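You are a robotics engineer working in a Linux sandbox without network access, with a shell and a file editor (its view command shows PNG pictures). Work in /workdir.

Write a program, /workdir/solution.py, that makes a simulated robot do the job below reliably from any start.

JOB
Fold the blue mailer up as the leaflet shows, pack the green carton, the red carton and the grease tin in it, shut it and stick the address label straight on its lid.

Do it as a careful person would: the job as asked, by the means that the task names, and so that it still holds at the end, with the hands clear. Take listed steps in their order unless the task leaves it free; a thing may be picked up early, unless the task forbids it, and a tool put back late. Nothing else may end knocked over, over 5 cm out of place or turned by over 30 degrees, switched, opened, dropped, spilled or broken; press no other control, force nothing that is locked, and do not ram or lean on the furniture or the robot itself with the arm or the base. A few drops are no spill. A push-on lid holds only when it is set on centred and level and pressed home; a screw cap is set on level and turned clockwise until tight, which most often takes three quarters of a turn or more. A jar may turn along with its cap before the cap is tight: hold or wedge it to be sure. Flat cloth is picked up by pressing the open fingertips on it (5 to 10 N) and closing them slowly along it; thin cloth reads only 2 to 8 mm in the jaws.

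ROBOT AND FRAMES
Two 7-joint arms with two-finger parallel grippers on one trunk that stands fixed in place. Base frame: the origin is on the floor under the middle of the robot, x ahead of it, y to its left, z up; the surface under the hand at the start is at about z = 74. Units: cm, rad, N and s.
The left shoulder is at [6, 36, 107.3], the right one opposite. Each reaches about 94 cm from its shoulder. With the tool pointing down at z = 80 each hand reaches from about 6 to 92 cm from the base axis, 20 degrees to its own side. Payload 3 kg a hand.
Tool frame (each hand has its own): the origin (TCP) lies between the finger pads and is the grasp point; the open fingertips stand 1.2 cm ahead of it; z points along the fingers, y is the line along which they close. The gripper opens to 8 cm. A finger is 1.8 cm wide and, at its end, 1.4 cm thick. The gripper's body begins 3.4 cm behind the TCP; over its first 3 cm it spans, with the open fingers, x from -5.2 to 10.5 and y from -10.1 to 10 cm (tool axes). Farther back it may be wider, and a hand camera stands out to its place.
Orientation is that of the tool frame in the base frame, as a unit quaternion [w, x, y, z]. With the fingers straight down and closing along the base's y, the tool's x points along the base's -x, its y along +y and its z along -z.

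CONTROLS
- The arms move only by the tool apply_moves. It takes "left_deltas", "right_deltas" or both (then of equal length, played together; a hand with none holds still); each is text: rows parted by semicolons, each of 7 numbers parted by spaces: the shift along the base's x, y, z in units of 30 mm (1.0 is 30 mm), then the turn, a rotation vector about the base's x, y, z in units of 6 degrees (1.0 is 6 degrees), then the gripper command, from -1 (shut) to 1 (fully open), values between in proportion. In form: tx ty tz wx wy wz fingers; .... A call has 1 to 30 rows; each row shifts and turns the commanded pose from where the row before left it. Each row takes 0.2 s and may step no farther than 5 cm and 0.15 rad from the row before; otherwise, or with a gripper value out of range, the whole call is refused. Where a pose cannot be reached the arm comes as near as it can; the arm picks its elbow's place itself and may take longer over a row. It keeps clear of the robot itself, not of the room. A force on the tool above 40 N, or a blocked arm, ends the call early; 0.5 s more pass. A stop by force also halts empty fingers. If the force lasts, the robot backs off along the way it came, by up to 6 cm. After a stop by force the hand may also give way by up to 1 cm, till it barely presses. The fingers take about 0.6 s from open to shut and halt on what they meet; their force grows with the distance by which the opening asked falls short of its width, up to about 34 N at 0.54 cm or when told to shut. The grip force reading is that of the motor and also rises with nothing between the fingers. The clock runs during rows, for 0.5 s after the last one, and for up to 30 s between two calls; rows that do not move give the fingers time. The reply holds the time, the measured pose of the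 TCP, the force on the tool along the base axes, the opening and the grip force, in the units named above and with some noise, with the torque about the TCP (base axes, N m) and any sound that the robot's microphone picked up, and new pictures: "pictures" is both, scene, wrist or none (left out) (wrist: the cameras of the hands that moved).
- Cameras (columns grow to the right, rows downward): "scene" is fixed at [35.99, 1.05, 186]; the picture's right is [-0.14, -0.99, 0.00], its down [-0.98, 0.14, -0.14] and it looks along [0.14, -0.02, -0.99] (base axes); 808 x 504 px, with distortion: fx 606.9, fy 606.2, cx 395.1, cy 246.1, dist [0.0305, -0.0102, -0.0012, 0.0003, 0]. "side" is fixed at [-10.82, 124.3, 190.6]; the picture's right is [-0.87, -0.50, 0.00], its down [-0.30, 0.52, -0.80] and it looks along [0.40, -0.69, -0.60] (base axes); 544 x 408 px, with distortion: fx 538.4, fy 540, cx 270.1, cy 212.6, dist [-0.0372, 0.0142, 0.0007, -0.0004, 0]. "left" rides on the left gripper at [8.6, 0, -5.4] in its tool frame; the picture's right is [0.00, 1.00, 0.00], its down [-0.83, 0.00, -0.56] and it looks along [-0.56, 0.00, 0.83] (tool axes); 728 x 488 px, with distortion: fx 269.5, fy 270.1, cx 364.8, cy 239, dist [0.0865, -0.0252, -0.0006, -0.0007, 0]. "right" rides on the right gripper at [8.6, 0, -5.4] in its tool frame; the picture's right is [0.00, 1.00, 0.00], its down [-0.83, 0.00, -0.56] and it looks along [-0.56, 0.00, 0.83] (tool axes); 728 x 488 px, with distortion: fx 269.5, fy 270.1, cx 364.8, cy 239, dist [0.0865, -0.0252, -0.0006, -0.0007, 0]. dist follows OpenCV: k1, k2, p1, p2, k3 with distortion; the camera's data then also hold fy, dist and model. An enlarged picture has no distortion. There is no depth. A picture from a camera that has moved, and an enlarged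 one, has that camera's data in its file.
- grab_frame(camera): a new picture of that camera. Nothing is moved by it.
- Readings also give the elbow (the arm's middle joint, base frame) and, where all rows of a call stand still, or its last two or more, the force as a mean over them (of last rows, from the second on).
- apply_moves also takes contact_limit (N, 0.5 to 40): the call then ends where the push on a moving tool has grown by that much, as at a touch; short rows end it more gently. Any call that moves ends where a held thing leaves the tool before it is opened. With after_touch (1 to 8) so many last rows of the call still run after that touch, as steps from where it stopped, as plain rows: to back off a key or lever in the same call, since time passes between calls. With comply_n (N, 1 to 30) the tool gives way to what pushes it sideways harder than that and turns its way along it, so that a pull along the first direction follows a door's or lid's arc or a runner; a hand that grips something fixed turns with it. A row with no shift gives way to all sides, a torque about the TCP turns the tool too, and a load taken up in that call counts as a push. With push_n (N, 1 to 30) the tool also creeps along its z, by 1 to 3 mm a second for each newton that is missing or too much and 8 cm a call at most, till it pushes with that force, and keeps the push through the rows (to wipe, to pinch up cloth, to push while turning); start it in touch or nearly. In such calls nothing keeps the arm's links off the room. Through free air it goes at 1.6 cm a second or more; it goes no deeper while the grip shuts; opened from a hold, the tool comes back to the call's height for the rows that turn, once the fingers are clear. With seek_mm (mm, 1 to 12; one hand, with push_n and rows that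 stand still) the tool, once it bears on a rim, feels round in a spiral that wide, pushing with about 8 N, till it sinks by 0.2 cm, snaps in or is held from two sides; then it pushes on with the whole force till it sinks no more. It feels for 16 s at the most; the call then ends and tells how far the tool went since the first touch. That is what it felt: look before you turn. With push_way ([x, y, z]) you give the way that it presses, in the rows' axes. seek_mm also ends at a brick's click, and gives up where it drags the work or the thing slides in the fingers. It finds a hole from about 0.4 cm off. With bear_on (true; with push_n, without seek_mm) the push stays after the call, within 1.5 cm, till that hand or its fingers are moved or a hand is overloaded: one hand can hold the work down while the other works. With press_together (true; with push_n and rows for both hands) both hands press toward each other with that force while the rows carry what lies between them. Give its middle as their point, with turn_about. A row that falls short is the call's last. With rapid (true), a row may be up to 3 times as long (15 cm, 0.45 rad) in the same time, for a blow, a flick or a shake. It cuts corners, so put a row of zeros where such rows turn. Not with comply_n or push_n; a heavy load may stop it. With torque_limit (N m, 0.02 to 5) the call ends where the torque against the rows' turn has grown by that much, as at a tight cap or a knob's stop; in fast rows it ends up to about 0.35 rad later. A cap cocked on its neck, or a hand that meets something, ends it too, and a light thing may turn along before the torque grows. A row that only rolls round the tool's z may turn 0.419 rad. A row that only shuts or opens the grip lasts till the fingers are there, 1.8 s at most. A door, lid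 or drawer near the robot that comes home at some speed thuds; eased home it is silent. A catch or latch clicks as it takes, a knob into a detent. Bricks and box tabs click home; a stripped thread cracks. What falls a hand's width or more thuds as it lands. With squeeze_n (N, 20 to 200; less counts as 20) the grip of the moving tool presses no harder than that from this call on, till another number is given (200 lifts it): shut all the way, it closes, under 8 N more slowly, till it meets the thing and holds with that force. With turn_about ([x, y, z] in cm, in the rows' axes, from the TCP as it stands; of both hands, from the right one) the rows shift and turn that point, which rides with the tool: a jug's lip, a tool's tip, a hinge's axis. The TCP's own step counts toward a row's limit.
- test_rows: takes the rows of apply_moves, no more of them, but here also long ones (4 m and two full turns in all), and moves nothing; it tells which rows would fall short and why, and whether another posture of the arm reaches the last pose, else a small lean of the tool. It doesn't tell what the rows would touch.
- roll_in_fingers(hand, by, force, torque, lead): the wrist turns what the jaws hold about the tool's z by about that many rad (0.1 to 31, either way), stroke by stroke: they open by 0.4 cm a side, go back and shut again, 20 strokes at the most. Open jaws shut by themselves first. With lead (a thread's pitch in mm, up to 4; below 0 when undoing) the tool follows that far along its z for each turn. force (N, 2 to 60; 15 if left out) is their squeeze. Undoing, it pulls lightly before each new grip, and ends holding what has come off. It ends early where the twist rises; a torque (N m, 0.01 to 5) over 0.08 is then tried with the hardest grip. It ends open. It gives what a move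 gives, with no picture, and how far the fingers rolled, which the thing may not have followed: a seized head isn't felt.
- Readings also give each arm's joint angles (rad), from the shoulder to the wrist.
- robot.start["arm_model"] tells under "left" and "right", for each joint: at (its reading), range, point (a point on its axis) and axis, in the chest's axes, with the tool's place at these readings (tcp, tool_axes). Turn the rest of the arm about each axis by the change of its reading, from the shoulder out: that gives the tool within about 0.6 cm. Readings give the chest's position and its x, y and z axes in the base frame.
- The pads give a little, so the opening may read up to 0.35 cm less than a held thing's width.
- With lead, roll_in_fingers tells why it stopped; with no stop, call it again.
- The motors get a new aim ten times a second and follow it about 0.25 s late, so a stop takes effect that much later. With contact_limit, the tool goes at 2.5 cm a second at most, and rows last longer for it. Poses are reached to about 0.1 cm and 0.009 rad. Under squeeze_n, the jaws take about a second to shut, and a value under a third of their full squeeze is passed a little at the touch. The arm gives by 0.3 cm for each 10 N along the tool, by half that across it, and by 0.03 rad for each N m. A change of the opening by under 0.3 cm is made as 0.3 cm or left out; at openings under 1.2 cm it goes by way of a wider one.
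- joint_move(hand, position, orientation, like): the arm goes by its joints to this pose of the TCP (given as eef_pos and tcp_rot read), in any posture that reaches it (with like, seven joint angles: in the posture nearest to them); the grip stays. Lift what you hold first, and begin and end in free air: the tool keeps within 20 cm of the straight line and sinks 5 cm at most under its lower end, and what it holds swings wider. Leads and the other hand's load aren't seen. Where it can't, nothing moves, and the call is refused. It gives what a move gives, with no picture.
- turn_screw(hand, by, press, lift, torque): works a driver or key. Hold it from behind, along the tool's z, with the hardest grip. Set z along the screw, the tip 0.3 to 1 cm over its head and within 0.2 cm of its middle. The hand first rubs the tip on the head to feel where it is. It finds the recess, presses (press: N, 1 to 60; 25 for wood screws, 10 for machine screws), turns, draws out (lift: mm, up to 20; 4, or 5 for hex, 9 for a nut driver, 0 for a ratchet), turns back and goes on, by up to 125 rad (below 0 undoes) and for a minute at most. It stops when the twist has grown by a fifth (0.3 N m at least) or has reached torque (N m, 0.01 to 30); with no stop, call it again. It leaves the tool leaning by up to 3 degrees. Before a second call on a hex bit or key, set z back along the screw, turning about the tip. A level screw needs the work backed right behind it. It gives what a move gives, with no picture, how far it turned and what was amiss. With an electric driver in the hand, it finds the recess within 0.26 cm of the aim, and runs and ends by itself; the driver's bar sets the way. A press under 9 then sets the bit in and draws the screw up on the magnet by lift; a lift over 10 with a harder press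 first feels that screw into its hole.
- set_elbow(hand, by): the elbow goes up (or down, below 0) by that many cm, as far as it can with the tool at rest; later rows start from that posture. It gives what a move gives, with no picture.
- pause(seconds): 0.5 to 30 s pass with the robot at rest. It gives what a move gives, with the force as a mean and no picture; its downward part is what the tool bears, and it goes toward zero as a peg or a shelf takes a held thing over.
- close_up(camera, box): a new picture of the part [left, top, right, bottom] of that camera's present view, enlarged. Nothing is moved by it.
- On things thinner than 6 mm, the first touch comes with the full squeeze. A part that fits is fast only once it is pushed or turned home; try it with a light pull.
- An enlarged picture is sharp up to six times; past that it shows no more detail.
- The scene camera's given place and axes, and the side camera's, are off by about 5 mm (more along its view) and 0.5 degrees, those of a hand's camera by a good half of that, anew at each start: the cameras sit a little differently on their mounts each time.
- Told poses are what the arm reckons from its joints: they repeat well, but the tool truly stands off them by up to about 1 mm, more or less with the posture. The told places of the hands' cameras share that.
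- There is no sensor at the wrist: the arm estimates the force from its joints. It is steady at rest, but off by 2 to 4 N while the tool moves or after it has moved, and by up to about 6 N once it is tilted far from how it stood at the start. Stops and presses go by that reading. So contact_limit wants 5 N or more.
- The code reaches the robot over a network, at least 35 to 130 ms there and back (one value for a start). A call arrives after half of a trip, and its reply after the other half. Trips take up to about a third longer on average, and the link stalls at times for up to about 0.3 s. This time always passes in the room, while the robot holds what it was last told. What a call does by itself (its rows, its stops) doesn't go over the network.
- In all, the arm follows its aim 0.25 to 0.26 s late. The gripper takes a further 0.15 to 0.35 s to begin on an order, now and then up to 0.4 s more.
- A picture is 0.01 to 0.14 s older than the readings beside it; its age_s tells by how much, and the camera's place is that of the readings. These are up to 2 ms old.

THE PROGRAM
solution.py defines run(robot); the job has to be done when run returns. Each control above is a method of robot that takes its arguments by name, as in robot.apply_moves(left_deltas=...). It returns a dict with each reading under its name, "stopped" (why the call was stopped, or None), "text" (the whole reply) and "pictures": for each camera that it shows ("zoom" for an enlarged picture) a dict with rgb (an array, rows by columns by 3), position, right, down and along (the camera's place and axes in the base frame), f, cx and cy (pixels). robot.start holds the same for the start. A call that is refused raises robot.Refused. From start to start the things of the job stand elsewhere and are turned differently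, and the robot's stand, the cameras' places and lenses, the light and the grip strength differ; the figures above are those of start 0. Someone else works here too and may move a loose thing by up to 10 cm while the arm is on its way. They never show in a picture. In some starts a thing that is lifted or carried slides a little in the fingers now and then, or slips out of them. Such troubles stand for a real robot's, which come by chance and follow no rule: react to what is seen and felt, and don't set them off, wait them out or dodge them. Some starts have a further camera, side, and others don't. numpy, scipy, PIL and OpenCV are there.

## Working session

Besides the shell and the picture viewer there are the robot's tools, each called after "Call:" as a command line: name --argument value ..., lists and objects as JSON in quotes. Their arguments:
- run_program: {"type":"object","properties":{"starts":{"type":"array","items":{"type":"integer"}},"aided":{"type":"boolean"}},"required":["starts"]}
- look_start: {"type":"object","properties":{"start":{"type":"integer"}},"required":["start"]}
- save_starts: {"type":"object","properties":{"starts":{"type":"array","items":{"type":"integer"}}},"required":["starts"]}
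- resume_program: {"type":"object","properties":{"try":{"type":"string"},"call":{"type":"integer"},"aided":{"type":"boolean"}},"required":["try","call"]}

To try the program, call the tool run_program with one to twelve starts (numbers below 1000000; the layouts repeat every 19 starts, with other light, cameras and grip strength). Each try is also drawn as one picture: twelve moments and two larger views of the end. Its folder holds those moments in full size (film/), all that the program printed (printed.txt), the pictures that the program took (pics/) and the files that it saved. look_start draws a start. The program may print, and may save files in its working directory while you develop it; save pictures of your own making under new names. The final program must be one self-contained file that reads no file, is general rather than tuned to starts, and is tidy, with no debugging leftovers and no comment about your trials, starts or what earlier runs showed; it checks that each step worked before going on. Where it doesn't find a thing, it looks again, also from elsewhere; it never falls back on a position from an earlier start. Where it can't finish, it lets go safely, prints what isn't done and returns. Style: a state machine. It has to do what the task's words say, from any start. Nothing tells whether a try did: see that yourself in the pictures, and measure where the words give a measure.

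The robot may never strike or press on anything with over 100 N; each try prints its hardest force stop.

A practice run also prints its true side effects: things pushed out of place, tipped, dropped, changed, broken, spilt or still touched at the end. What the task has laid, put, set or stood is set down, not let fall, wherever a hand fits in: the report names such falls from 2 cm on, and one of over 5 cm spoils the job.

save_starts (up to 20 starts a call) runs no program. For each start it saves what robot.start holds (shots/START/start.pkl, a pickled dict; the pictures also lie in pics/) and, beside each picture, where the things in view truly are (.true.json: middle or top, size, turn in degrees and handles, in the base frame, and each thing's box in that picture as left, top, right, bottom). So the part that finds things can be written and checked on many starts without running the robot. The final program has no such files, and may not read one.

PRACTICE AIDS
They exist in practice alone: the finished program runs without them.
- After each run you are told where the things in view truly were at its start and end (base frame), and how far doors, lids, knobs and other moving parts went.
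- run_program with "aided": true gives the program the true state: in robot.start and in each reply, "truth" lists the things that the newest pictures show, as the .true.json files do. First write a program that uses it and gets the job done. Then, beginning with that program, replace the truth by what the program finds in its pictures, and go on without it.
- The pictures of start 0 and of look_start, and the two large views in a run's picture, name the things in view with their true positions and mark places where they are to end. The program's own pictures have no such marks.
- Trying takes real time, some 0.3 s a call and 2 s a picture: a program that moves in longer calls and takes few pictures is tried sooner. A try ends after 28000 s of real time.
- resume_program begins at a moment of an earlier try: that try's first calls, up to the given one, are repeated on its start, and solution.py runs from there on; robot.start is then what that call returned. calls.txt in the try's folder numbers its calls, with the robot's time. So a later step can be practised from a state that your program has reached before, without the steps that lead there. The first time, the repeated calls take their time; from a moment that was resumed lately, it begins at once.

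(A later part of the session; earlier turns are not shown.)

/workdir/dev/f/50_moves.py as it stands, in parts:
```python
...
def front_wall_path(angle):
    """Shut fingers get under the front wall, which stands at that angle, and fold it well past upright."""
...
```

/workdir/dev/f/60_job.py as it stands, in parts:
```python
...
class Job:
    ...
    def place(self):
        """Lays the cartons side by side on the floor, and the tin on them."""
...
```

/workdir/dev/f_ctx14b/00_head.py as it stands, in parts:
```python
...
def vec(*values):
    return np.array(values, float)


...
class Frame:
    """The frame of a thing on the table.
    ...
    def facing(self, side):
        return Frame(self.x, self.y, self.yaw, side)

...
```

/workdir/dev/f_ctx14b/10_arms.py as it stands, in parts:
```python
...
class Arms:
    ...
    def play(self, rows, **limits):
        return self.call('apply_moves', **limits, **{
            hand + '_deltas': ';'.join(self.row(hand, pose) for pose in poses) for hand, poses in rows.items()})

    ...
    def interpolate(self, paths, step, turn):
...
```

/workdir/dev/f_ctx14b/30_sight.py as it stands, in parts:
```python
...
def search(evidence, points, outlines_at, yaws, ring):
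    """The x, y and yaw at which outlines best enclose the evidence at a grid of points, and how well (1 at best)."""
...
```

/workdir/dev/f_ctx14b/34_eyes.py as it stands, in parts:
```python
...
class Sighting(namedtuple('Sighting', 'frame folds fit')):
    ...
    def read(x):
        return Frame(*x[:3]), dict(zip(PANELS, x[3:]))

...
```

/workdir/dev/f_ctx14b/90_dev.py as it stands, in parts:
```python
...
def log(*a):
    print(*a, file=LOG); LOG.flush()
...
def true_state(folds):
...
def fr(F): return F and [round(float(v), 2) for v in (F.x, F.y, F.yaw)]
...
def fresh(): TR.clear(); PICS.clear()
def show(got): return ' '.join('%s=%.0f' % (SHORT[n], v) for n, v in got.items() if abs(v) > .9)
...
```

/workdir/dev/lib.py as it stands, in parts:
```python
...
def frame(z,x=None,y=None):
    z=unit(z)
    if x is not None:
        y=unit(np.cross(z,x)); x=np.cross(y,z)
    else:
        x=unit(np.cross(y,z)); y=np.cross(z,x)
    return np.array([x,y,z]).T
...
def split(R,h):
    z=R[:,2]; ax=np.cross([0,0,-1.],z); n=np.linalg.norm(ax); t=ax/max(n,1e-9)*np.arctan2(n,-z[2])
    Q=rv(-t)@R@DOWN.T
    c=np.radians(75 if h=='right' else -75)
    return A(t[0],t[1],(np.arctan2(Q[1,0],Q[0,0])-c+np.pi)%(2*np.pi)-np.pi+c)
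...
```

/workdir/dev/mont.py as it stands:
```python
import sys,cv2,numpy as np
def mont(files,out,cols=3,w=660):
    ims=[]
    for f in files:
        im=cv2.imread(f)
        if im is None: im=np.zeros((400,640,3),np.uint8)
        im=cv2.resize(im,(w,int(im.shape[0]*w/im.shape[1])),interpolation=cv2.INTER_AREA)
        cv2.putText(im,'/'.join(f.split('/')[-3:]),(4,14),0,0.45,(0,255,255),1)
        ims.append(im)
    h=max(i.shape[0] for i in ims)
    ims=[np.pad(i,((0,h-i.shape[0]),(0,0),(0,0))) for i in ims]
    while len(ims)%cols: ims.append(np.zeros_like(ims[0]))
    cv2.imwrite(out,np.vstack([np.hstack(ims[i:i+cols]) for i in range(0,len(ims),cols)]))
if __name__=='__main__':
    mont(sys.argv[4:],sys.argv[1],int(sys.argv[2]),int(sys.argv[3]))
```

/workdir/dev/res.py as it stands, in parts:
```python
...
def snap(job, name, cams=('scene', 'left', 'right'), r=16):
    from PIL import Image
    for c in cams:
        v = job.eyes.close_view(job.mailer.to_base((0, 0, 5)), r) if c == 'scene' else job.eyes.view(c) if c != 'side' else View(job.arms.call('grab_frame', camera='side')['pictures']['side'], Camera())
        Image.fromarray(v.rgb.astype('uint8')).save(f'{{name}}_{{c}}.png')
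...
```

```bash
cd /workdir; sed -n 1,40p runs/110_start21/log.txt | cut -c1-220; ls runs/110_start21/ runs/110_start21/pics | head -40; grep -h 'front_wall:.* | l' runs/1[01]*_start*/log.txt | cut -c1-100 | head -60
```

```text
== survey call 0
STATE {"state": "survey", "call": 0, "mailer": null, "folds": {"floor": 0.0, "front": 0.0, "back": 0.0, "lid": 0.0, "tuck": 0.0, "right outer": 0.0, "right top": 0.0, "right inner": 0.0, "right front ear": 0.0, "right ba
#1 t=3 survey:902 | l e0.10 F0,-1,-1 o8.00 el12,37 | r e0.05 F0,2,-1 o8.00 el12,-37 
#5 t=6 survey:902 | l e0.07 F-1,1,1 o8.00 el21,32 | r e0.03 F-1,2,-1 o8.00 el21,-32 
#8 t=9 survey:902 | l e0.04 F0,-2,-1 o8.00 el12,37 | r e0.06 F0,2,-2 o8.00 el12,-37 
      FIND address label 5 (array([ 62.31, -43.75,  81.6 ]), np.float64(-80.7)) ([62.2, -43.7, 81.5], -81.0, 0)
layout 2 [50.68, -6.48, -96.45] true [50.71, -6.42, -96.59] edge 40.0 rear 92.0 [59.5, 27.0, 88.0] [62.31, -43.75, -80.65]
CAL {"scene": [0.06945199966430665, 0.169, 0.204, -0.274, 0.195, -0.161, 0.269], "left": [0.09904212951660157, 0.064, -0.024, -0.226, -0.139, -0.274, -0.041], "right": [0.088638973236084, -0.078, 0.073, 0.157, -0.082, -0
== front_wall call 9
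STATE {"state": "front_wall", "call": 9, "mailer": [50.68, -6.48, -96.45], "folds": {"floor": 0.0, "front": 0.0, "back": 0.0, "lid": 0.0, "tuck": 0.0, "right outer": 0.0, "right top": 0.0, "right inner": 0.0, "right fron
#10 t=15 approach:1288 | l e0.05 F-3,0,0 o8.00 el28,24 | r e0.03 F2,1,-2 o0.00 el14,-32 
      LOOK approach:1289<front_wall:1391 [50.66, -6.46, -96.44] d=0.03 s=0.64 ERR=0.11 | 
#14 t=21 front_wall:1392 | l e0.64 F-3,3,14 o7.98 el31,22 
#15 t=30 front_wall:1393 | r e1.68 F-2,1,-3 o0.00 el12,-17 stopped in row 30 (left hand): the force on the tool passed its limit at 40 N (the readings are
TROUBLE stopped in row 30 (left hand): the force on the tool passed its limit at 40 N (the readings are from after the stop); the commanded pose is now the measured one
== recover call 15
STATE {"state": "recover", "call": 15, "mailer": [50.66, -6.46, -96.44], "folds": {"floor": 0.0, "front": 0.0, "back": 0.0, "lid": 0.0, "tuck": 0.0, "right outer": 0.0, "right top": 0.0, "right inner": 0.0, "right front 
#16 t=32 withdraw:1832 | l e0.02 F0,1,3 o7.98 el31,22 | r e0.10 F-2,1,-3 o1.95 el12,-17 
#17 t=33 withdraw:1832 | l e0.16 F-2,0,-1 o8.00 el30,23 | r e0.09 F1,1,-2 o1.99 el10,-21 
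#18 t=38 withdraw:1832 | l e0.21 F-1,-1,1 o8.00 el28,29 | r e0.73 F0,3,-3 o1.99 el-17,-15  d as far as the arm can: row 9 (row 9: joint 4 at its end (1 is at the shoulder); short by 0.7 cm and 0.0 rad)
#19 t=42 withdraw:1835 | l e0.07 F-1,0,-1 o8.00 el12,36 | r e0.06 F0,2,-2 o1.99 el14,-28 
#20 t=45 joint_move | r e0.05 F-1,1,-1 o1.99 el12,-37 
   straighten right [ 1.5   0.33 -1.77  2.09  0.7   1.33 -2.12] [ 0.02 -0.05 -0.17  2.12  0.41  1.17 -1.91]
#21 t=46 stand_back:1280 | l e0.05 F1,-1,1 o8.00 el12,37 | r e0.04 F-1,0,-2 o1.99 el12,-37 
      LOOK stand_back:1282<recover:1811 [54.29, -6.68, -92.76] d=4.28 s=0.95 ERR=0.17 F=37 RF=0(0) LF=0 | 
== front_wall call 24
STATE {"state": "front_wall", "call": 24, "mailer": [54.29, -6.68, -92.76], "folds": {"floor": 0.0, "front": 37.09261541019746, "back": 0.0, "lid": 0.0, "tuck": 0.0, "right outer": 0.0, "right top": 0.0, "right inner": 0
#25 t=52 approach:1288 | l e0.04 F-1,1,0 o8.00 el30,24 | r e0.07 F0,1,-2 o0.00 el16,-32 
      LOOK approach:1289<front_wall:1391 [54.31, -6.66, -92.74] d=0.03 s=0.62 ERR=0.09 | 
#29 t=58 front_wall:1392 | l e0.63 F-4,3,13 o7.98 el33,22 
#30 t=65 front_wall:1393 | r e0.34 F0,2,6 o0.00 el30,-42 
#31 t=67 front_wall:1393 | r e0.62 F1,3,13 o0.00 el30,-42 
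#32 t=82 pause 
#33 t=86 front_wall:1395 | r e0.17 F0,2,-2 o0.00 el22,-44 
#34 t=88 front_wall:1396 | l e0.11 F-1,2,0 o8.00 el30,24 | r e0.08 F-1,2,-1 o0.00 el19,-55 
#35 t=91 stand_back:1280 | l e0.04 F0,-1,0 o8.00 el12,37 | r e0.09 F-2,4,-2 o0.00 el14,-64 
#36 t=95 joint_move | r e0.06 F-2,2,-1 o0.00 el12,-37 
   straighten right [-1.57  1.18  1.82  2.08 -0.78  1.38 -1.03] [-0.12 -0.05 -0.04  2.12  0.41  1.17 -1.92]
      LOOK stand_back:1282<front_wall:1397 [54.37, -6.73, -92.33] d=0.16 s=0.94 ERR=0.07 F=87 RF=-13(-13) LF=-12 | 
== front_wall call 39
runs/110_start21/:
calls.txt
film
film.png
log.txt
looks.jsonl
pics
printed.txt
rows.jsonl
solution.py

runs/110_start21/pics:
000_left.json
000_left.png
000_right.json
000_right.png
000_scene.json
000_scene.png
000_side.json
000_side.png
002_scene.json
002_scene.png
003_left.json
003_left.png
004_right.json
004_right.png
006_left.json
006_left.png
007_right.json
007_right.png
010_zoom.json
010_zoom.png
013_zoom.json
013_zoom.png
014_left.json
014_left.png
015_right.json
015_right.png
028_zoom.json
028_zoom.png
#34 t=54 front_wall:1354 | l e0.72 F-2,3,17 o8.00 el29,20 
#39 t=87 front_wall:1358 | l e0.05 F1,0,0 o8.00 el25,23 | r e0.11 F-2,0,-1 o0.00 el11,-35 
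#48 t=98 take_front_wall:1270 | l e0.06 F1,-1,1 o0.27 el22,24 
#57 t=138 leave_front_wall:1276 | l e0.03 F1,-1,1 o3.49 el22,24 
#58 t=140 leave_front_wall:1278 | l e0.08 F2,-1,0 o3.49 el14,29 
#115 t=291 take_front_wall:1270 | l e0.04 F1,-1,1 o0.27 el22,16 
#147 t=375 leave_front_wall:1276 | l e0.06 F1,0,0 o3.49 el22,22 
#148 t=377 leave_front_wall:1278 | l e0.04 F1,-2,0 o3.99 el10,38 
#24 t=37 front_wall:1354 | l e0.72 F-3,0,17 o8.00 el30,21 
#29 t=69 front_wall:1358 | l e0.04 F3,-2,-1 o8.00 el29,26 | r e0.04 F1,0,-2 o0.00 el9,-38 
#39 t=84 take_front_wall:1270 | l e0.04 F2,-3,1 o0.27 el25,26 
#44 t=95 leave_front_wall:1276 | l e0.08 F0,-2,0 o3.47 el23,23 
#45 t=96 leave_front_wall:1278 | l e0.05 F2,0,0 o3.47 el17,28 
#54 t=108 take_front_wall:1270 | l e0.06 F0,-2,2 o0.27 el24,26 
#63 t=149 leave_front_wall:1276 | l e0.14 F1,0,-1 o3.47 el24,25 
#64 t=150 leave_front_wall:1278 | l e0.04 F2,-2,-2 o3.47 el15,29 
#120 t=293 take_front_wall:1270 | l e0.11 F1,0,-1 o0.27 el24,18 
#149 t=373 leave_front_wall:1276 | l e0.08 F2,0,0 o3.47 el24,25 
#150 t=376 leave_front_wall:1278 | l e0.06 F3,0,-1 o3.98 el10,36 
#25 t=39 front_wall:1354 | l e0.69 F-6,5,18 o7.98 el28,23 
#30 t=73 front_wall:1358 | l e0.04 F-2,1,-2 o7.98 el23,26 | r e0.05 F0,1,-1 o0.00 el10,-40 
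#40 t=87 take_front_wall:1270 | l e0.05 F-2,1,-1 o0.27 el22,25 
#45 t=97 leave_front_wall:1276 | l e0.06 F-1,1,0 o3.48 el23,27 
#46 t=100 leave_front_wall:1278 | l e0.10 F1,1,0 o3.48 el14,30 
#55 t=111 take_front_wall:1270 | l e0.04 F1,0,1 o0.29 el23,27 
#64 t=149 leave_front_wall:1276 | l e0.06 F-1,-1,0 o3.48 el23,27 
#65 t=151 leave_front_wall:1278 | l e0.06 F-1,-2,-1 o3.48 el12,30 
#121 t=294 take_front_wall:1270 | l e0.12 F-2,3,3 o0.29 el22,21 
#150 t=370 leave_front_wall:1276 | l e0.05 F-2,1,0 o3.48 el23,27 
#151 t=373 leave_front_wall:1278 | l e0.04 F-2,0,0 o3.97 el7,40 
#26 t=47 front_wall:1355 | l e0.16 F-4,1,0 o0.00 el13,16 
#27 t=51 front_wall:1355 | l e0.60 F2,2,16 o0.00 el12,11 
#29 t=69 front_wall:1357 | l e0.09 F-1,1,1 o0.00 el14,24 
#30 t=72 front_wall:1358 | l e0.06 F-1,0,1 o0.00 el13,32 | r e0.05 F0,-2,0 o7.97 el25,-27 
#39 t=84 take_front_wall:1270 | l e0.06 F0,2,0 o0.27 el19,20 
#48 t=123 leave_front_wall:1276 | l e0.05 F2,-1,4 o3.47 el19,20 
#49 t=125 leave_front_wall:1278 | l e0.07 F0,2,-2 o3.47 el13,27 
#106 t=274 take_front_wall:1270 | l e0.04 F0,0,2 o0.28 el23,21 
#135 t=352 leave_front_wall:1276 | l e0.10 F1,0,1 o3.48 el24,28 
#136 t=355 leave_front_wall:1278 | l e0.12 F-1,1,2 o3.98 el8,35 
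#25 t=45 front_wall:1355 | l e0.16 F-1,-2,0 o0.00 el-1,15 
#26 t=49 front_wall:1355 | l e0.44 F1,0,12 o0.00 el1,11 
#28 t=68 front_wall:1357 | l e0.07 F1,0,0 o0.00 el2,24 
#29 t=70 front_wall:1358 | l e0.08 F2,-1,0 o0.00 el-2,30 | r e0.03 F3,-1,0 o8.00 el21,-25 
#53 t=106 take_front_wall:1270 | l e0.09 F2,0,0 o0.27 el23,29 
#62 t=146 leave_front_wall:1276 | l e0.04 F2,2,1 o3.47 el23,28 
#63 t=147 leave_front_wall:1278 | l e0.04 F0,-2,0 o3.47 el11,31 
#119 t=291 take_front_wall:1270 | l e0.09 F1,2,1 o0.27 el21,20 
#157 t=377 take_front_wall:1270 | l e0.09 F1,-1,2 o0.27 el23,25 
#173 t=412 leave_front_wall:1276 | l e0.02 F1,1,-1 o3.47 el23,25 
#174 t=415 leave_front_wall:1278 | l e0.03 F3,0,0 o3.98 el9,38 
#14 t=22 front_wall:1354 | l e0.63 F-4,4,14 o8.00 el31,22 
#19 t=56 front_wall:1358 | l e0.06 F-2,1,1 o8.00 el28,24 | r e0.02 F0,1,-1 o0.00 el12,-35 
#28 t=66 take_front_wall:1270 | l e0.04 F0,-2,1 o0.29 el25,25 
#37 t=105 leave_front_wall:1276 | l e0.05 F0,1,0 o3.49 el24,25 
#38 t=106 leave_front_wall:1278 | l e0.05 F1,-1,-1 o3.49 el16,28 
#98 t=258 take_front_wall:1270 | l e0.03 F-1,-1,1 o0.27 el23,17 
#130 t=339 leave_front_wall:1276 | l e0.02 F-1,0,0 o3.49 el24,24 
#131 t=342 leave_front_wall:1278 | l e0.09 F0,0,1 o3.99 el11,36 
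#14 t=22 front_wall:1354 | l e0.66 F-3,2,20 o8.00 el23,25 
```

```bash
cd /workdir; python3 - <<'EOF'
import json
for l in open('runs/110_start21/rows.jsonl'):
    r=json.loads(l)
    if r['n'] in (10,14,15,16,30):
        print(r['n'],r['h'],r['w'],r['q'])
        if r['n'] in (15,):
            for p in r['P']: print('    ',p)
        else: print('    ',r['P'][-1])
EOF
sed -n 1,20p runs/110_start21/calls.txt | cut -c1-200; cat runs/110_start21/printed.txt; grep -h '^#1[45] .*front_wall' runs/*_start21/log.txt | cut -c1-140
```

```text
10 right approach:1288<front_wall:1391 [0.014, -0.058, -0.169, 2.124, 0.403, 1.166, -1.899]
     [34.28, -11.17, 84.25, 9.45, 167.75, -0.99]
10 left approach:1288<front_wall:1391 [-0.077, -0.051, -0.082, 2.115, 0.405, 1.175, -1.901]
     [52.54, -4.18, 87.66, -175.22, 9.88, 34.06]
14 left front_wall:1392 [0.37, 0.649, 0.342, 1.653, -0.002, 1.199, -2.573]
     [52.37, -4.14, 75.06, -175.22, 9.85, 34.06]
15 right front_wall:1393 [-0.585, 0.079, 1.187, 2.803, -0.958, 0.251, 1.632]
     [33.98, -11.13, 82.11, 9.35, 166.09, -1.12]
     [33.69, -11.09, 79.98, 9.25, 164.42, -1.24]
     [33.39, -11.05, 77.84, 9.15, 162.76, -1.37]
     [34.6, -11.19, 75.5, 9.15, 162.76, -1.37]
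     [35.81, -11.32, 73.15, 9.15, 162.76, -1.37]
     [36.16, -11.36, 73.15, 9.15, 162.76, -1.37]
     [36.51, -11.4, 73.15, 9.15, 162.76, -1.37]
     [36.58, -11.41, 73.44, 9.15, 162.76, -1.37]
     [36.66, -11.42, 73.73, 9.15, 162.76, -1.37]
     [36.74, -11.43, 74.02, 9.15, 162.76, -1.37]
     [36.81, -11.44, 74.3, 9.15, 162.76, -1.37]
     [36.9, -11.45, 74.85, 9.15, 162.76, -1.37]
     [37.0, -11.46, 75.4, 9.15, 162.76, -1.37]
     [37.09, -11.47, 75.94, 9.15, 162.76, -1.37]
     [37.24, -11.49, 76.37, 9.15, 162.76, -1.37]
     [37.38, -11.5, 76.8, 9.15, 162.76, -1.37]
     [37.53, -11.52, 77.22, 9.15, 162.76, -1.37]
     [37.87, -11.56, 77.78, 9.15, 162.76, -1.37]
     [38.21, -11.6, 78.34, 9.15, 162.76, -1.37]
     [38.55, -11.63, 78.89, 9.15, 162.76, -1.37]
     [39.04, -11.69, 79.19, 9.15, 162.76, -1.37]
     [39.54, -11.75, 79.5, 9.15, 162.76, -1.37]
     [40.03, -11.8, 79.8, 9.15, 162.76, -1.37]
     [40.51, -11.85, 80.02, 9.06, 161.1, -1.49]
     [40.99, -11.91, 80.24, 8.96, 159.44, -1.61]
     [41.47, -11.96, 80.46, 8.87, 157.78, -1.72]
     [41.98, -12.02, 80.66, 8.81, 156.78, -1.79]
     [42.49, -12.08, 80.85, 8.76, 155.78, -1.86]
     [43.0, -12.14, 81.04, 8.7, 154.78, -1.93]
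     [43.74, -12.22, 81.03, 8.61, 153.12, -2.04]
16 left withdraw:1832<recover:1809 [0.414, 0.866, 0.29, 1.614, -0.037, 1.009, -2.58]
     [52.83, -4.27, 75.79, -175.62, 8.95, 33.3]
16 right withdraw:1832<recover:1809 [1.599, 0.494, -1.018, 2.693, -0.766, -0.178, 1.588]
     [42.09, -12.04, 80.75, 8.47, 156.21, -1.6]
30 right front_wall:1393 [-0.211, 0.103, 0.73, 2.749, -0.915, 0.227, 1.443]
     [51.89, -13.05, 78.83, 3.59, 149.96, -0.96]
1 3.0 s apply_moves
2 3.0 s grab_frame
3 3.1 s grab_frame
4 3.1 s grab_frame
5 6.1 s apply_moves
6 6.1 s grab_frame
7 6.2 s grab_frame
8 9.2 s apply_moves
9 9.4 s close_up
10 14.6 s apply_moves
11 14.7 s close_up
12 14.7 s grab_frame
13 14.8 s grab_frame
14 21.2 s apply_moves
15 30.2 s apply_moves
16 31.9 s apply_moves
17 33.3 s apply_moves
18 38.1 s apply_moves
19 41.5 s apply_moves
20 45.0 s joint_move
front_wall: stopped in row 30 (left hand): the force on the tool passed its limit at 40 N (the readings are from after the stop); the commanded pose is now the measured one
#14 t=22 front_wall:1354 | l e0.63 F-4,4,14 o8.00 el31,22 
#15 t=31 front_wall:1355 | r e0.10 F-3,2,-2 o0.00 el11,-15 
#14 t=21 front_wall:1392 | l e0.64 F-3,3,14 o7.98 el31,22 
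#15 t=30 front_wall:1393 | r e1.68 F-2,1,-3 o0.00 el12,-17 stopped in row 30 (left hand): the force on the tool passed its limit at 40 N (th
```

```bash
cd /workdir; python3 - <<'EOF'
import json,glob,re
for d in sorted(glob.glob('runs/*_start*')):
    if int(d.split('/')[1][:3])<95: continue
    try: R=[json.loads(l) for l in open(d+'/rows.jsonl')]
    except: continue
    L=open(d+'/log.txt').read()
    T={int(a):float(b) for a,b in re.findall(r'^#(\d+) t=(\d+)',L,re.M)}
    for i,r in enumerate(R):
        if r['w'].startswith('front_wall') and len(r['P'])==30:
            nx=[s for s in R[i+1:] if s['h']==r['h']][0]
            line=re.search(r'^#%d .*'%r['n'],L,re.M)
            print(d[5:],r['h'][0],[round(x) for x in r['P'][4][:2]],[round(x,1) for x in r['q']],'->',[round(x,1) for x in nx['q']],T.get(r['n'],0)-T.get(r['n']-1,0), line and line.group(0).split('|')[1][:32]); break
EOF
```

```text
105_start19 l [25, 3] [-0.5, -0.3, 1.7, 2.8, 0.3, 0.3, 1.3] -> [-0.9, -0.6, 2.1, 2.7, 0.4, 0.1, 1.2] 7.0  l e0.16 F-1,-2,0 o0.00 el-1,15 
105_start21 r [36, -11] [-0.7, 0.1, 1.2, 2.8, -1.0, 0.3, 1.7] -> [1.6, 0.6, -1.1, 2.7, -0.7, -0.2, 1.6] 9.0  r e0.10 F-3,2,-2 o0.00 el11,-15
105_start22 r [20, 4] [-0.6, -0.3, 2.0, 2.7, 0.2, 0.4, 1.4] -> [-0.8, -0.6, 2.1, 2.6, 0.3, 0.2, 1.3] 7.0  r e0.11 F-3,1,0 o0.00 el-4,-15 
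105_start25 r [41, 15] [1.1, 0.5, -0.0, 2.0, -0.3, 0.6, 1.7] -> [1.2, 0.7, -0.3, 1.9, -0.6, 0.6, 1.8] 7.0  r e0.10 F-4,0,-1 o0.00 el18,-13
105_start26 l [30, 8] [-0.6, -0.1, 1.5, 2.8, -0.3, 0.3, 1.7] -> [-1.1, -0.5, 2.0, 2.8, -0.2, 0.1, 1.6] 6.0  l e0.10 F-5,-1,-2 o0.00 el4,16 
105_start35 r [30, 4] [0.3, 0.3, 0.7, 2.5, -0.8, 0.6, 2.1] -> [1.8, 0.5, -0.8, 2.5, -0.4, 0.2, 1.8] 7.0  r e0.15 F-4,2,0 o0.00 el7,-14 
105_start36 l [31, 8] [-0.6, -0.2, 1.5, 2.9, -0.2, 0.2, 1.4] -> [-1.2, -0.5, 2.1, 2.8, -0.1, -0.0, 1.4] 6.0  l e0.09 F-5,0,0 o0.00 el5,15 
105_start37 l [36, -6] [0.6, 0.3, 0.4, 2.3, -0.6, 0.6, 2.0] -> [1.5, 0.5, -0.6, 2.3, -0.5, 0.4, 1.8] 6.0  l e0.12 F-1,-1,2 o0.00 el12,14 
110_start19 l [25, 3] [-0.5, -0.3, 1.7, 2.8, 0.3, 0.3, 1.3] -> [-0.9, -0.6, 2.1, 2.7, 0.4, 0.1, 1.2] 7.0  l e0.10 F2,1,-3 o0.00 el-1,15 
110_start20 r [21, -9] [0.0, -0.9, 1.7, 2.9, 1.4, 0.7, 0.4] -> [-0.4, -1.1, 2.0, 2.8, 1.7, 0.6, 0.1] 7.0  r e0.14 F-5,0,-1 o0.00 el-19,-1
110_start21 r [36, -11] [-0.6, 0.1, 1.2, 2.8, -1.0, 0.3, 1.6] -> [1.6, 0.5, -1.0, 2.7, -0.8, -0.2, 1.6] 9.0  r e1.68 F-2,1,-3 o0.00 el12,-17
110_start25 r [41, 15] [1.1, 0.5, -0.0, 2.0, -0.3, 0.6, 1.7] -> [1.2, 0.7, -0.3, 1.9, -0.6, 0.6, 1.8] 6.0  r e0.10 F-4,-1,-1 o0.00 el18,-1
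110_start26 l [30, 8] [-0.6, -0.1, 1.6, 2.8, -0.3, 0.3, 1.8] -> [-1.1, -0.5, 2.0, 2.8, -0.1, 0.1, 1.6] 7.0  l e0.12 F-4,-1,-2 o0.00 el4,15 
110_start27 r [35, 3] [0.7, 0.2, 0.2, 2.5, -0.7, 0.4, 1.6] -> [1.2, 0.5, -0.5, 2.3, -1.0, 0.2, 1.9] 7.0  r e0.08 F-5,-1,-2 o0.00 el16,-1
110_start30 l [19, 5] [-0.1, -0.4, 1.6, 2.9, 0.5, 0.3, 1.3] -> [-0.6, -0.6, 2.0, 2.9, 0.5, 0.1, 1.2] 7.0  l e0.09 F-2,0,1 o0.00 el-6,18 
110_start35 r [30, 4] [0.3, 0.3, 0.7, 2.5, -0.8, 0.6, 2.1] -> [1.8, 0.5, -0.8, 2.5, -0.4, 0.2, 1.8] 6.0  r e0.17 F-3,3,1 o0.00 el7,-14 
```

```bash
cd /workdir; cat dev/res.py; cat dev/c4.py; cat dev/f/91_truth.py
```

```text
# usage: res.py RUN CALL [custom.py] [STOP=state] : builds a dev solution that resumes the job
import sys, json, subprocess, re
run, call = sys.argv[1], int(sys.argv[2])
custom = next((a for a in sys.argv[3:] if a.endswith('.py')), None)
stop = next((a[5:] for a in sys.argv[3:] if a.startswith('STOP=')), None)
first = next((a[6:] for a in sys.argv[3:] if a.startswith('STATE=')), None)
L = open(f'/workdir/{run}/log.txt').read().split('\n')
cal = next(l for l in L if l.startswith('CAL'))[4:]
i = cal.index('} [') + 1
st = [json.loads(l[6:]) for l in L if l.startswith('STATE')]
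st = [s for s in st if s['call'] <= call][-1]
code = f'''
_CAMS, _B, _S = json.loads({cal[:i]!r}), json.loads({cal[i:]!r}), json.loads({json.dumps(st)!r})
STOP = {stop!r}
def _survey(self):
    e = self.eyes
    for n, c in _CAMS.items(): e.cameras[n].cast, e.cameras[n].mount = c[0], vec(*c[1:])
    e.overhead = e.view('scene'); e.table = grid(_B[0] - 4, _B[1], -62, 66, 0, 0.25)
    self.bench = Bench(_B[0], _B[1], Frame(*_B[2]), Thing(vec(*_B[3]), _B[4]))
    self.mailer = Frame(*_S['mailer'])
    for k in 'folds hoped to_do side squeezes lean interrupted'.split(): setattr(self, k, _S[k])
    self.arms.clicks = _S.get('clicks', 0)
    self.places = {{k: vec(*v) for k, v in _S['places'].items()}}
    self.arms.held = {{k: Hold(*v) for k, v in _S['held'].items()}}
    for h in HANDS:
        if self.arms.opening(h) < .4: self.arms.aim[h] = self.arms.aim[h].using(0)
        elif h in self.arms.held: self.arms.aim[h] = self.arms.aim[h].using(4.3)
    log('CAL', json.dumps(_CAMS), json.dumps(_B))
    if 'custom' in globals():
        r = custom(self)
        if not r: raise Halt
        return r
    return {first or st['state']!r}
Job.survey = _survey
_init = Arms.__init__
def _i(self, robot):
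    robot.start.update(robot.pause(seconds=0.5)); _init(self, robot)
Arms.__init__ = _i
def snap(job, name, cams=('scene', 'left', 'right'), r=16):
    from PIL import Image
    for c in cams:
        v = job.eyes.close_view(job.mailer.to_base((0, 0, 5)), r) if c == 'scene' else job.eyes.view(c) if c != 'side' else View(job.arms.call('grab_frame', camera='side')['pictures']['side'], Camera())
        Image.fromarray(v.rgb.astype('uint8')).save(f'{{name}}_{{c}}.png')
'''
if custom: code += open(custom).read()
open('/workdir/dev/f/92_res.py', 'w').write(code)
subprocess.run(['/workdir/dev/mk.sh', '90_dev.py', '91_truth.py', '92_res.py'])
print(st['state'], st['call'], st['mailer'])
def custom(job):
    job.mailer = Frame(60.05, 2.9, -90.55); frame = job.mailer.facing(-1)
    def S(n):
        fresh(); snap(job, n, ('scene', 'left', 'right'), 14); F, got = true_state(job.folds); log('S', n, fr(F), show(got))
    job.go(frame, side_embraced(49))
    job.go(frame, [astride_side(11, 5.5, 15, 6.2), astride_side(10.5, 5.4, 15, 5.4), astride_side(10.4, 4.5, 12, 5.4), astride_side(10.3, 3.1, 0, 5.4, rows=4)]); S('e')
    job.go(frame, [astride_side(10.1, 3.2, roll, jaws) for roll, jaws in ((0, 4.6), (4, 3.8), (8, 3.0), (12, 2.2))]); S('f')
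    job.go(frame, astride_side(10, 3.2, 12, 0, 1.4)); S('g')
    job.go(frame, [astride_side(10, 3.2, roll, 0, (0.92 + 2.2 * sin(abs(roll))) / cos(roll)) for roll in (6, 0)]); S('h')
    for roll in (-8, -15, -20, -25):
        job.go(frame, astride_side(10, 3.2, roll, 0, (0.92 + 2.2 * sin(abs(roll))) / cos(roll), 4)); S('i%d' % -roll)
        if job.arms.clicks >= 2: break
    job.to_do = []
def tframe(n): t = ALL[n]; return Frame(*t['centre'][:2], t['yaw'])
def wrap_method(cls, name):
    def deco(f):
        orig = getattr(cls, name); setattr(cls, name, lambda self, *a, **k: f(orig, self, *a, **k)); return f
    return deco
LASTFIT = [None]
_sight = sight_mailer
def sight_mailer(*a):
    LASTFIT[0] = _sight(*a); return LASTFIT[0]
@wrap_method(Eyes, 'survey')
def _(orig, self):
    absorb(self.arms.now); fresh()
    try: M, B = orig(self)
    finally: T, _ = true_state(FLAT); record('survey', true=fr(T))
    lay = int(np.argmin([np.hypot(M.x - x, M.y - y) for x, y in CENTRES]))
    log('layout', lay, fr(M), 'true', fr(T), 'edge %.1f rear %.1f' % (B.edge, B.rear), fr(B.board.frame), fr(label_frame(B.label)))
    log('CAL', json.dumps({n: [c.cast, *c.mount.round(3)] for n, c in self.cameras.items()}), json.dumps([B.edge, B.rear, fr(B.board.frame), B.label.top.tolist(), B.label.yaw]))
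    return M, B
@wrap_method(Eyes, 'find_mailer')
def _(orig, self, frame, guesses, free, parked):
    fresh()
    try: return orig(self, frame, guesses, free, parked)
    finally:
        b = LASTFIT[0]; M, got = true_state(b.folds)
        record('mailer', prior=fr(frame), folds=guesses[0], guesses=guesses, free=free, true=fr(M), got=got, seen=fr(b.frame), seen_folds=b.folds)
        log('      LOOK', re.sub(r'^look:\d+<|<run.*', '', where()), fr(b.frame), 'd=%.2f s=%.2f' % (b.frame.offset_from(frame), b.share()), 'ERR=%.2f' % b.frame.offset_from(M) if M else '',
            *['%s=%.0f%s' % (SHORT.get(n, n), b.folds[n], '(%.0f)' % got[n] if n in got else '') for n in free], '|', show({n: v for n, v in got.items() if n not in free and abs(v - b.folds[n]) > 5 and n.split()[-1] not in ('top', 'inner')}))
def _find(orig, self, views, points):
    r = orig(self, views, points); name = next((n for n, s in GOODS.items() if s is self), 'address label'); t = TR.get(name)
    record('find', name=name, near=points.mean((0, 1)).tolist())
    log('      FIND', name, len(views), r and (r.top, round(r.yaw, 1)), t and (t['centre'], t['yaw'], t['tilt'])); PICS.clear(); return r
wrap_method(Rigid, 'find')(_find); wrap_method(Tin, 'find')(_find)
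@wrap_method(Eyes, 'find_held_label')
def _(orig, self, *a):
    fresh(); r = orig(self, *a); P = self.arms.pose('right'); t = TR.get('address label'); record('held', p=P.p.tolist(), R=P.R.tolist())
    log('      HELD', vec(*r), t and ((t['centre'] - P.p) @ P.R @ rot_y(r.lean), t['yaw'], t['tilt'])); return r
@wrap_method(Job, 'label_on_lid')
def _(orig, self):
    r = orig(self); log('      STUCK', vec(*r)); return r
STOP = None
class Halt(BaseException): pass
def _state(name):
    @wrap_method(Job, name)
    def _(orig, self):
        log('== %s' % name, 'call', NC[0])
        log('STATE', json.dumps(dict(state=name, call=NC[0], mailer=fr(self.mailer), folds=self.folds, hoped=self.hoped, to_do=self.to_do, side=self.side, clicks=self.arms.clicks, squeezes=self.squeezes, lean=self.lean, interrupted=self.interrupted, held=self.arms.held, places={k: v.tolist() for k, v in self.places.items()})))
        if name == STOP: raise Halt
        try: return orig(self)
        except Trouble as e: log('TROUBLE', e); raise
for _n in 'survey overhang front_wall square_up back_wall side_wall centre pick place wing crease_tuck shut take_label stick_label smooth_label inspect recover'.split(): _state(_n)
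_run = run
def run(robot):
    try: _run(robot)
    except Halt: pass
    except Exception: log(traceback.format_exc()); print(traceback.format_exc()[-600:])
```

```bash
cd /workdir; cat > dev/c5.py <<'EOF'
def custom(job):
    job.mailer = Frame(50.66, -6.46, -96.44); frame = job.mailer.facing(1); arms = job.arms
    arms.aim['left'] = arms.aim['left']._replace(p=vec(52.37, -4.14, 75.06), jaws=8)
    fold, back = front_wall_path(0)
    rows = arms.interpolate({'right': [frame.place(p) for p in fold]}, 3, 6.9)['right']
    def S(n):
        fresh(); snap(job, n, ('scene', 'side', 'left', 'right'), 20); F, got = true_state(job.folds); log('S', n, fr(F), show(got), arms.now['right_joint angles'], arms.now['left_force'])
    r = arms.play({'right': rows[:30]}); log(r['text']); S('a')
    job.to_do = []
EOF
python3 dev/res.py runs/110_start21 14 dev/c5.py
```

```text
front_wall 9 [50.68, -6.48, -96.45]
```

Call:
resume_program --try "runs/110_start21" --call 14 --aided true

```text
start 21: the program ran to its end; ended at 32 s after 7 calls; force stops 0; side effects: order box is still touched; order box front is still touched; picture: runs/119_start21/film.png
truly, at the start (base frame, cm): blue mailer middle [50.7, -6.4, 74.1], turned -97.0 degrees; green carton middle [51.4, 27.6, 75.6], turned 86.0 degrees; blue mailer inside top [51.1, -6.5, 74.3], turned -97.0 degrees; red carton middle [59.2, 26.9, 75.6], turned 86.0 degrees; grease tin middle [66.8, 26.3, 75.6], turned 86.0 degrees; address label middle [62.2, -43.7, 81.5], turned -81.0 degrees; order board middle [59.4, 26.9, 74.4], turned 86.0 degrees; blue mailer right back ear middle [58.3, -19.4, 74.1], turned to 0.0 degrees (shut 90.0, open 0.0); blue mailer back wall middle [59.8, -7.5, 74.1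], turned to -0.0 degrees (shut 90.0, open 0.0); blue mailer right lid wing middle [67.4, -19.7, 74.1], turned to 0.0 degrees (shut 90.0, open 0.0); blue mailer right outer wall middle [49.2, -19.6, 74.1], turned to -0.0 degrees (shut 90.0, open 0.0); blue mailer lid middle [68.7, -8.5, 74.1], turned to -0.0 degrees (shut 90.0, open 0.0); orange towel middle [74.8, 46.0, 75.9], its own corners [[71.8, 41.2, 74.3], [66.2, 49.6, 74.3], [69.7, 50.9, 78.0], [87.1, 37.5, 74.3]], 36% lying open; blue mailer right wall top middle [48.8, -23.4, 74.1], turned to 0.0 degrees (shut 90.0, open 0.0); blue mailer left inner wall middle [53.1, 14.2, 74.1], turned to 0.0 degrees (shut 90.0, open 0.0); blue mailer right inner wall middle [48.3, -27.1, 74.1], turned to 0.0 degrees (shut 90.0, open 0.0)
truly, at the end (base frame, cm): blue mailer middle [51.0, -6.5, 74.1], turned -96.0 degrees; green carton middle [51.4, 27.6, 75.6], turned 86.0 degrees; blue mailer inside top [51.4, -6.6, 74.3], turned -96.0 degrees; grease tin middle [66.8, 26.3, 75.6], turned 86.0 degrees; address label middle [62.2, -43.7, 81.5], turned -81.0 degrees; blue mailer right front ear middle [44.4, -17.9, 77.5], turned to 0.0 degrees (shut 90.0, open 0.0); blue mailer front wall middle [45.6, -6.0, 77.6], turned to 95.0 degrees (shut 90.0, open 0.0); blue mailer back wall middle [60.0, -7.5, 74.1], turned to 0.0 degrees (shut 90.0, open 0.0); blue mailer left outer wall middle [52.3, 6.7, 74.2], turned to 0.1 degrees (shut 90.0, open 0.0); blue mailer right outer wall middle [49.6, -19.8, 74.2], turned to 0.0 degrees (shut 90.0, open 0.0); blue mailer left front ear middle [46.9, 6.0, 77.4], turned to 0.0 degrees (shut 90.0, open 0.0); blue mailer left back ear middle [61.1, 4.5, 74.2], turned to 0.0 degrees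 (shut 90.0, open 0.0); blue mailer right wall top middle [49.2, -23.5, 74.2], turned to -0.0 degrees (shut 90.0, open 0.0); blue mailer left wall top middle [52.7, 10.4, 74.2], turned to -0.0 degrees (shut 90.0, open 0.0); blue mailer right back ear middle [58.6, -19.4, 74.2], turned to 0.0 degrees (shut 90.0, open 0.0); blue mailer lid middle [68.9, -8.4, 74.2], turned to -0.0 degrees (shut 90.0, open 0.0)
truly, parts that move: blue mailer right back ear turns from 90 (shut) to 0 (open) degrees: 0 at the start, 0 to 0 on the way, 0 at the end; blue mailer back wall turns from 90 (shut) to 0 (open) degrees: -0 at the start, -0 to -0 on the way, 0 at the end; blue mailer right lid wing turns from 90 (shut) to 0 (open) degrees: 0 at the start, 0 to 0 on the way, 0 at the end; blue mailer right outer wall turns from 90 (shut) to 0 (open) degrees: -0 at the start, -0 to -0 on the way, 0 at the end; blue mailer lid turns from 90 (shut) to 0 (open) degrees: -0 at the start, -0 to -0 on the way, -0 at the end; blue mailer right wall top turns from 90 (shut) to 0 (open) degrees: 0 at the start, 0 to 0 on the way, -0 at the end; blue mailer left inner wall turns from 90 (shut) to 0 (open) degrees: 0 at the start, 0 to 0 on the way, 0 at the end; blue mailer right inner wall turns from 90 (shut) to 0 (open) degrees: 0 at the start, 0 to 0 on the way, 0 at the end
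```

```bash
cd /workdir; grep -v '^STATE\|^CAL' runs/119_start21/log.txt | cut -c1-260; python3 dev/mont.py v/m1.png 2 600 runs/119_start21/a_*.png
```

```text
#2 t=32  | r e0.08 F-3,4,-1 o0.00 el11,-15 
clock: 31.5
left_eef_pos: [52.68, -4.23, 75.67]
left_tcp_rot: [-0.01, 0.981, -0.051, -0.187]
left_force: [2.3, -1.0, 11.3]
left_torque: [0.21, 0.02, 0.16]
left_opening: 7.98
left_grip_force: 0.0
left_joint angles: [0.414, 0.866, 0.29, 1.62, -0.035, 1.007, -2.581]
left_elbow: [31.8, 22.11, 121.8]
right_eef_pos: [43.67, -12.23, 81.0]
right_tcp_rot: [0.231, 0.059, 0.971, -0.013]
right_force: [-3.2, 4.0, -1.3]
right_torque: [-0.43, -0.14, -0.16]
right_opening: 0.0
right_grip_force: 17.9
right_joint angles: [1.646, 0.562, -1.054, 2.684, -0.672, -0.215, 1.548]
right_elbow: [11.59, -15.2, 131.9]
right joints allow a turn about the tool's z of: [0.698, -1.396]
chest position: [-0.02, 0.01, 107.29]
chest axes: [[1.0, 0.0, 0.0002], [0.0, 1.0, 0.0], [-0.0002, 0.0, 1.0]]
S a [50.95, -6.54, -95.95] F=95 [1.646, 0.562, -1.054, 2.684, -0.672, -0.215, 1.548] [2.3, -1.0, 11.3]
```

View /workdir/v/m1.png

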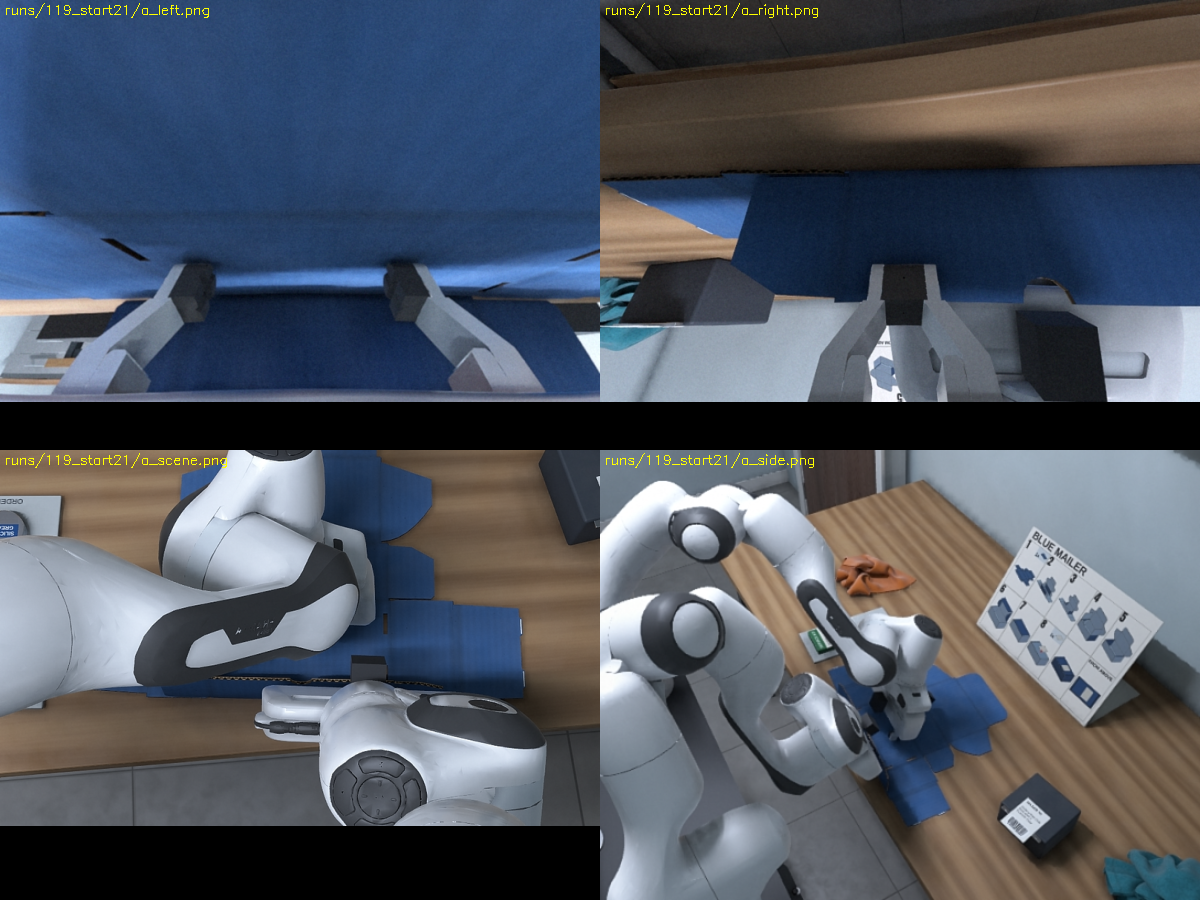

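```bash
cd /workdir; dev/mk.sh 90_dev.py 91_truth.py; wc -l solution.py
```

```text
1986 solution.py
```

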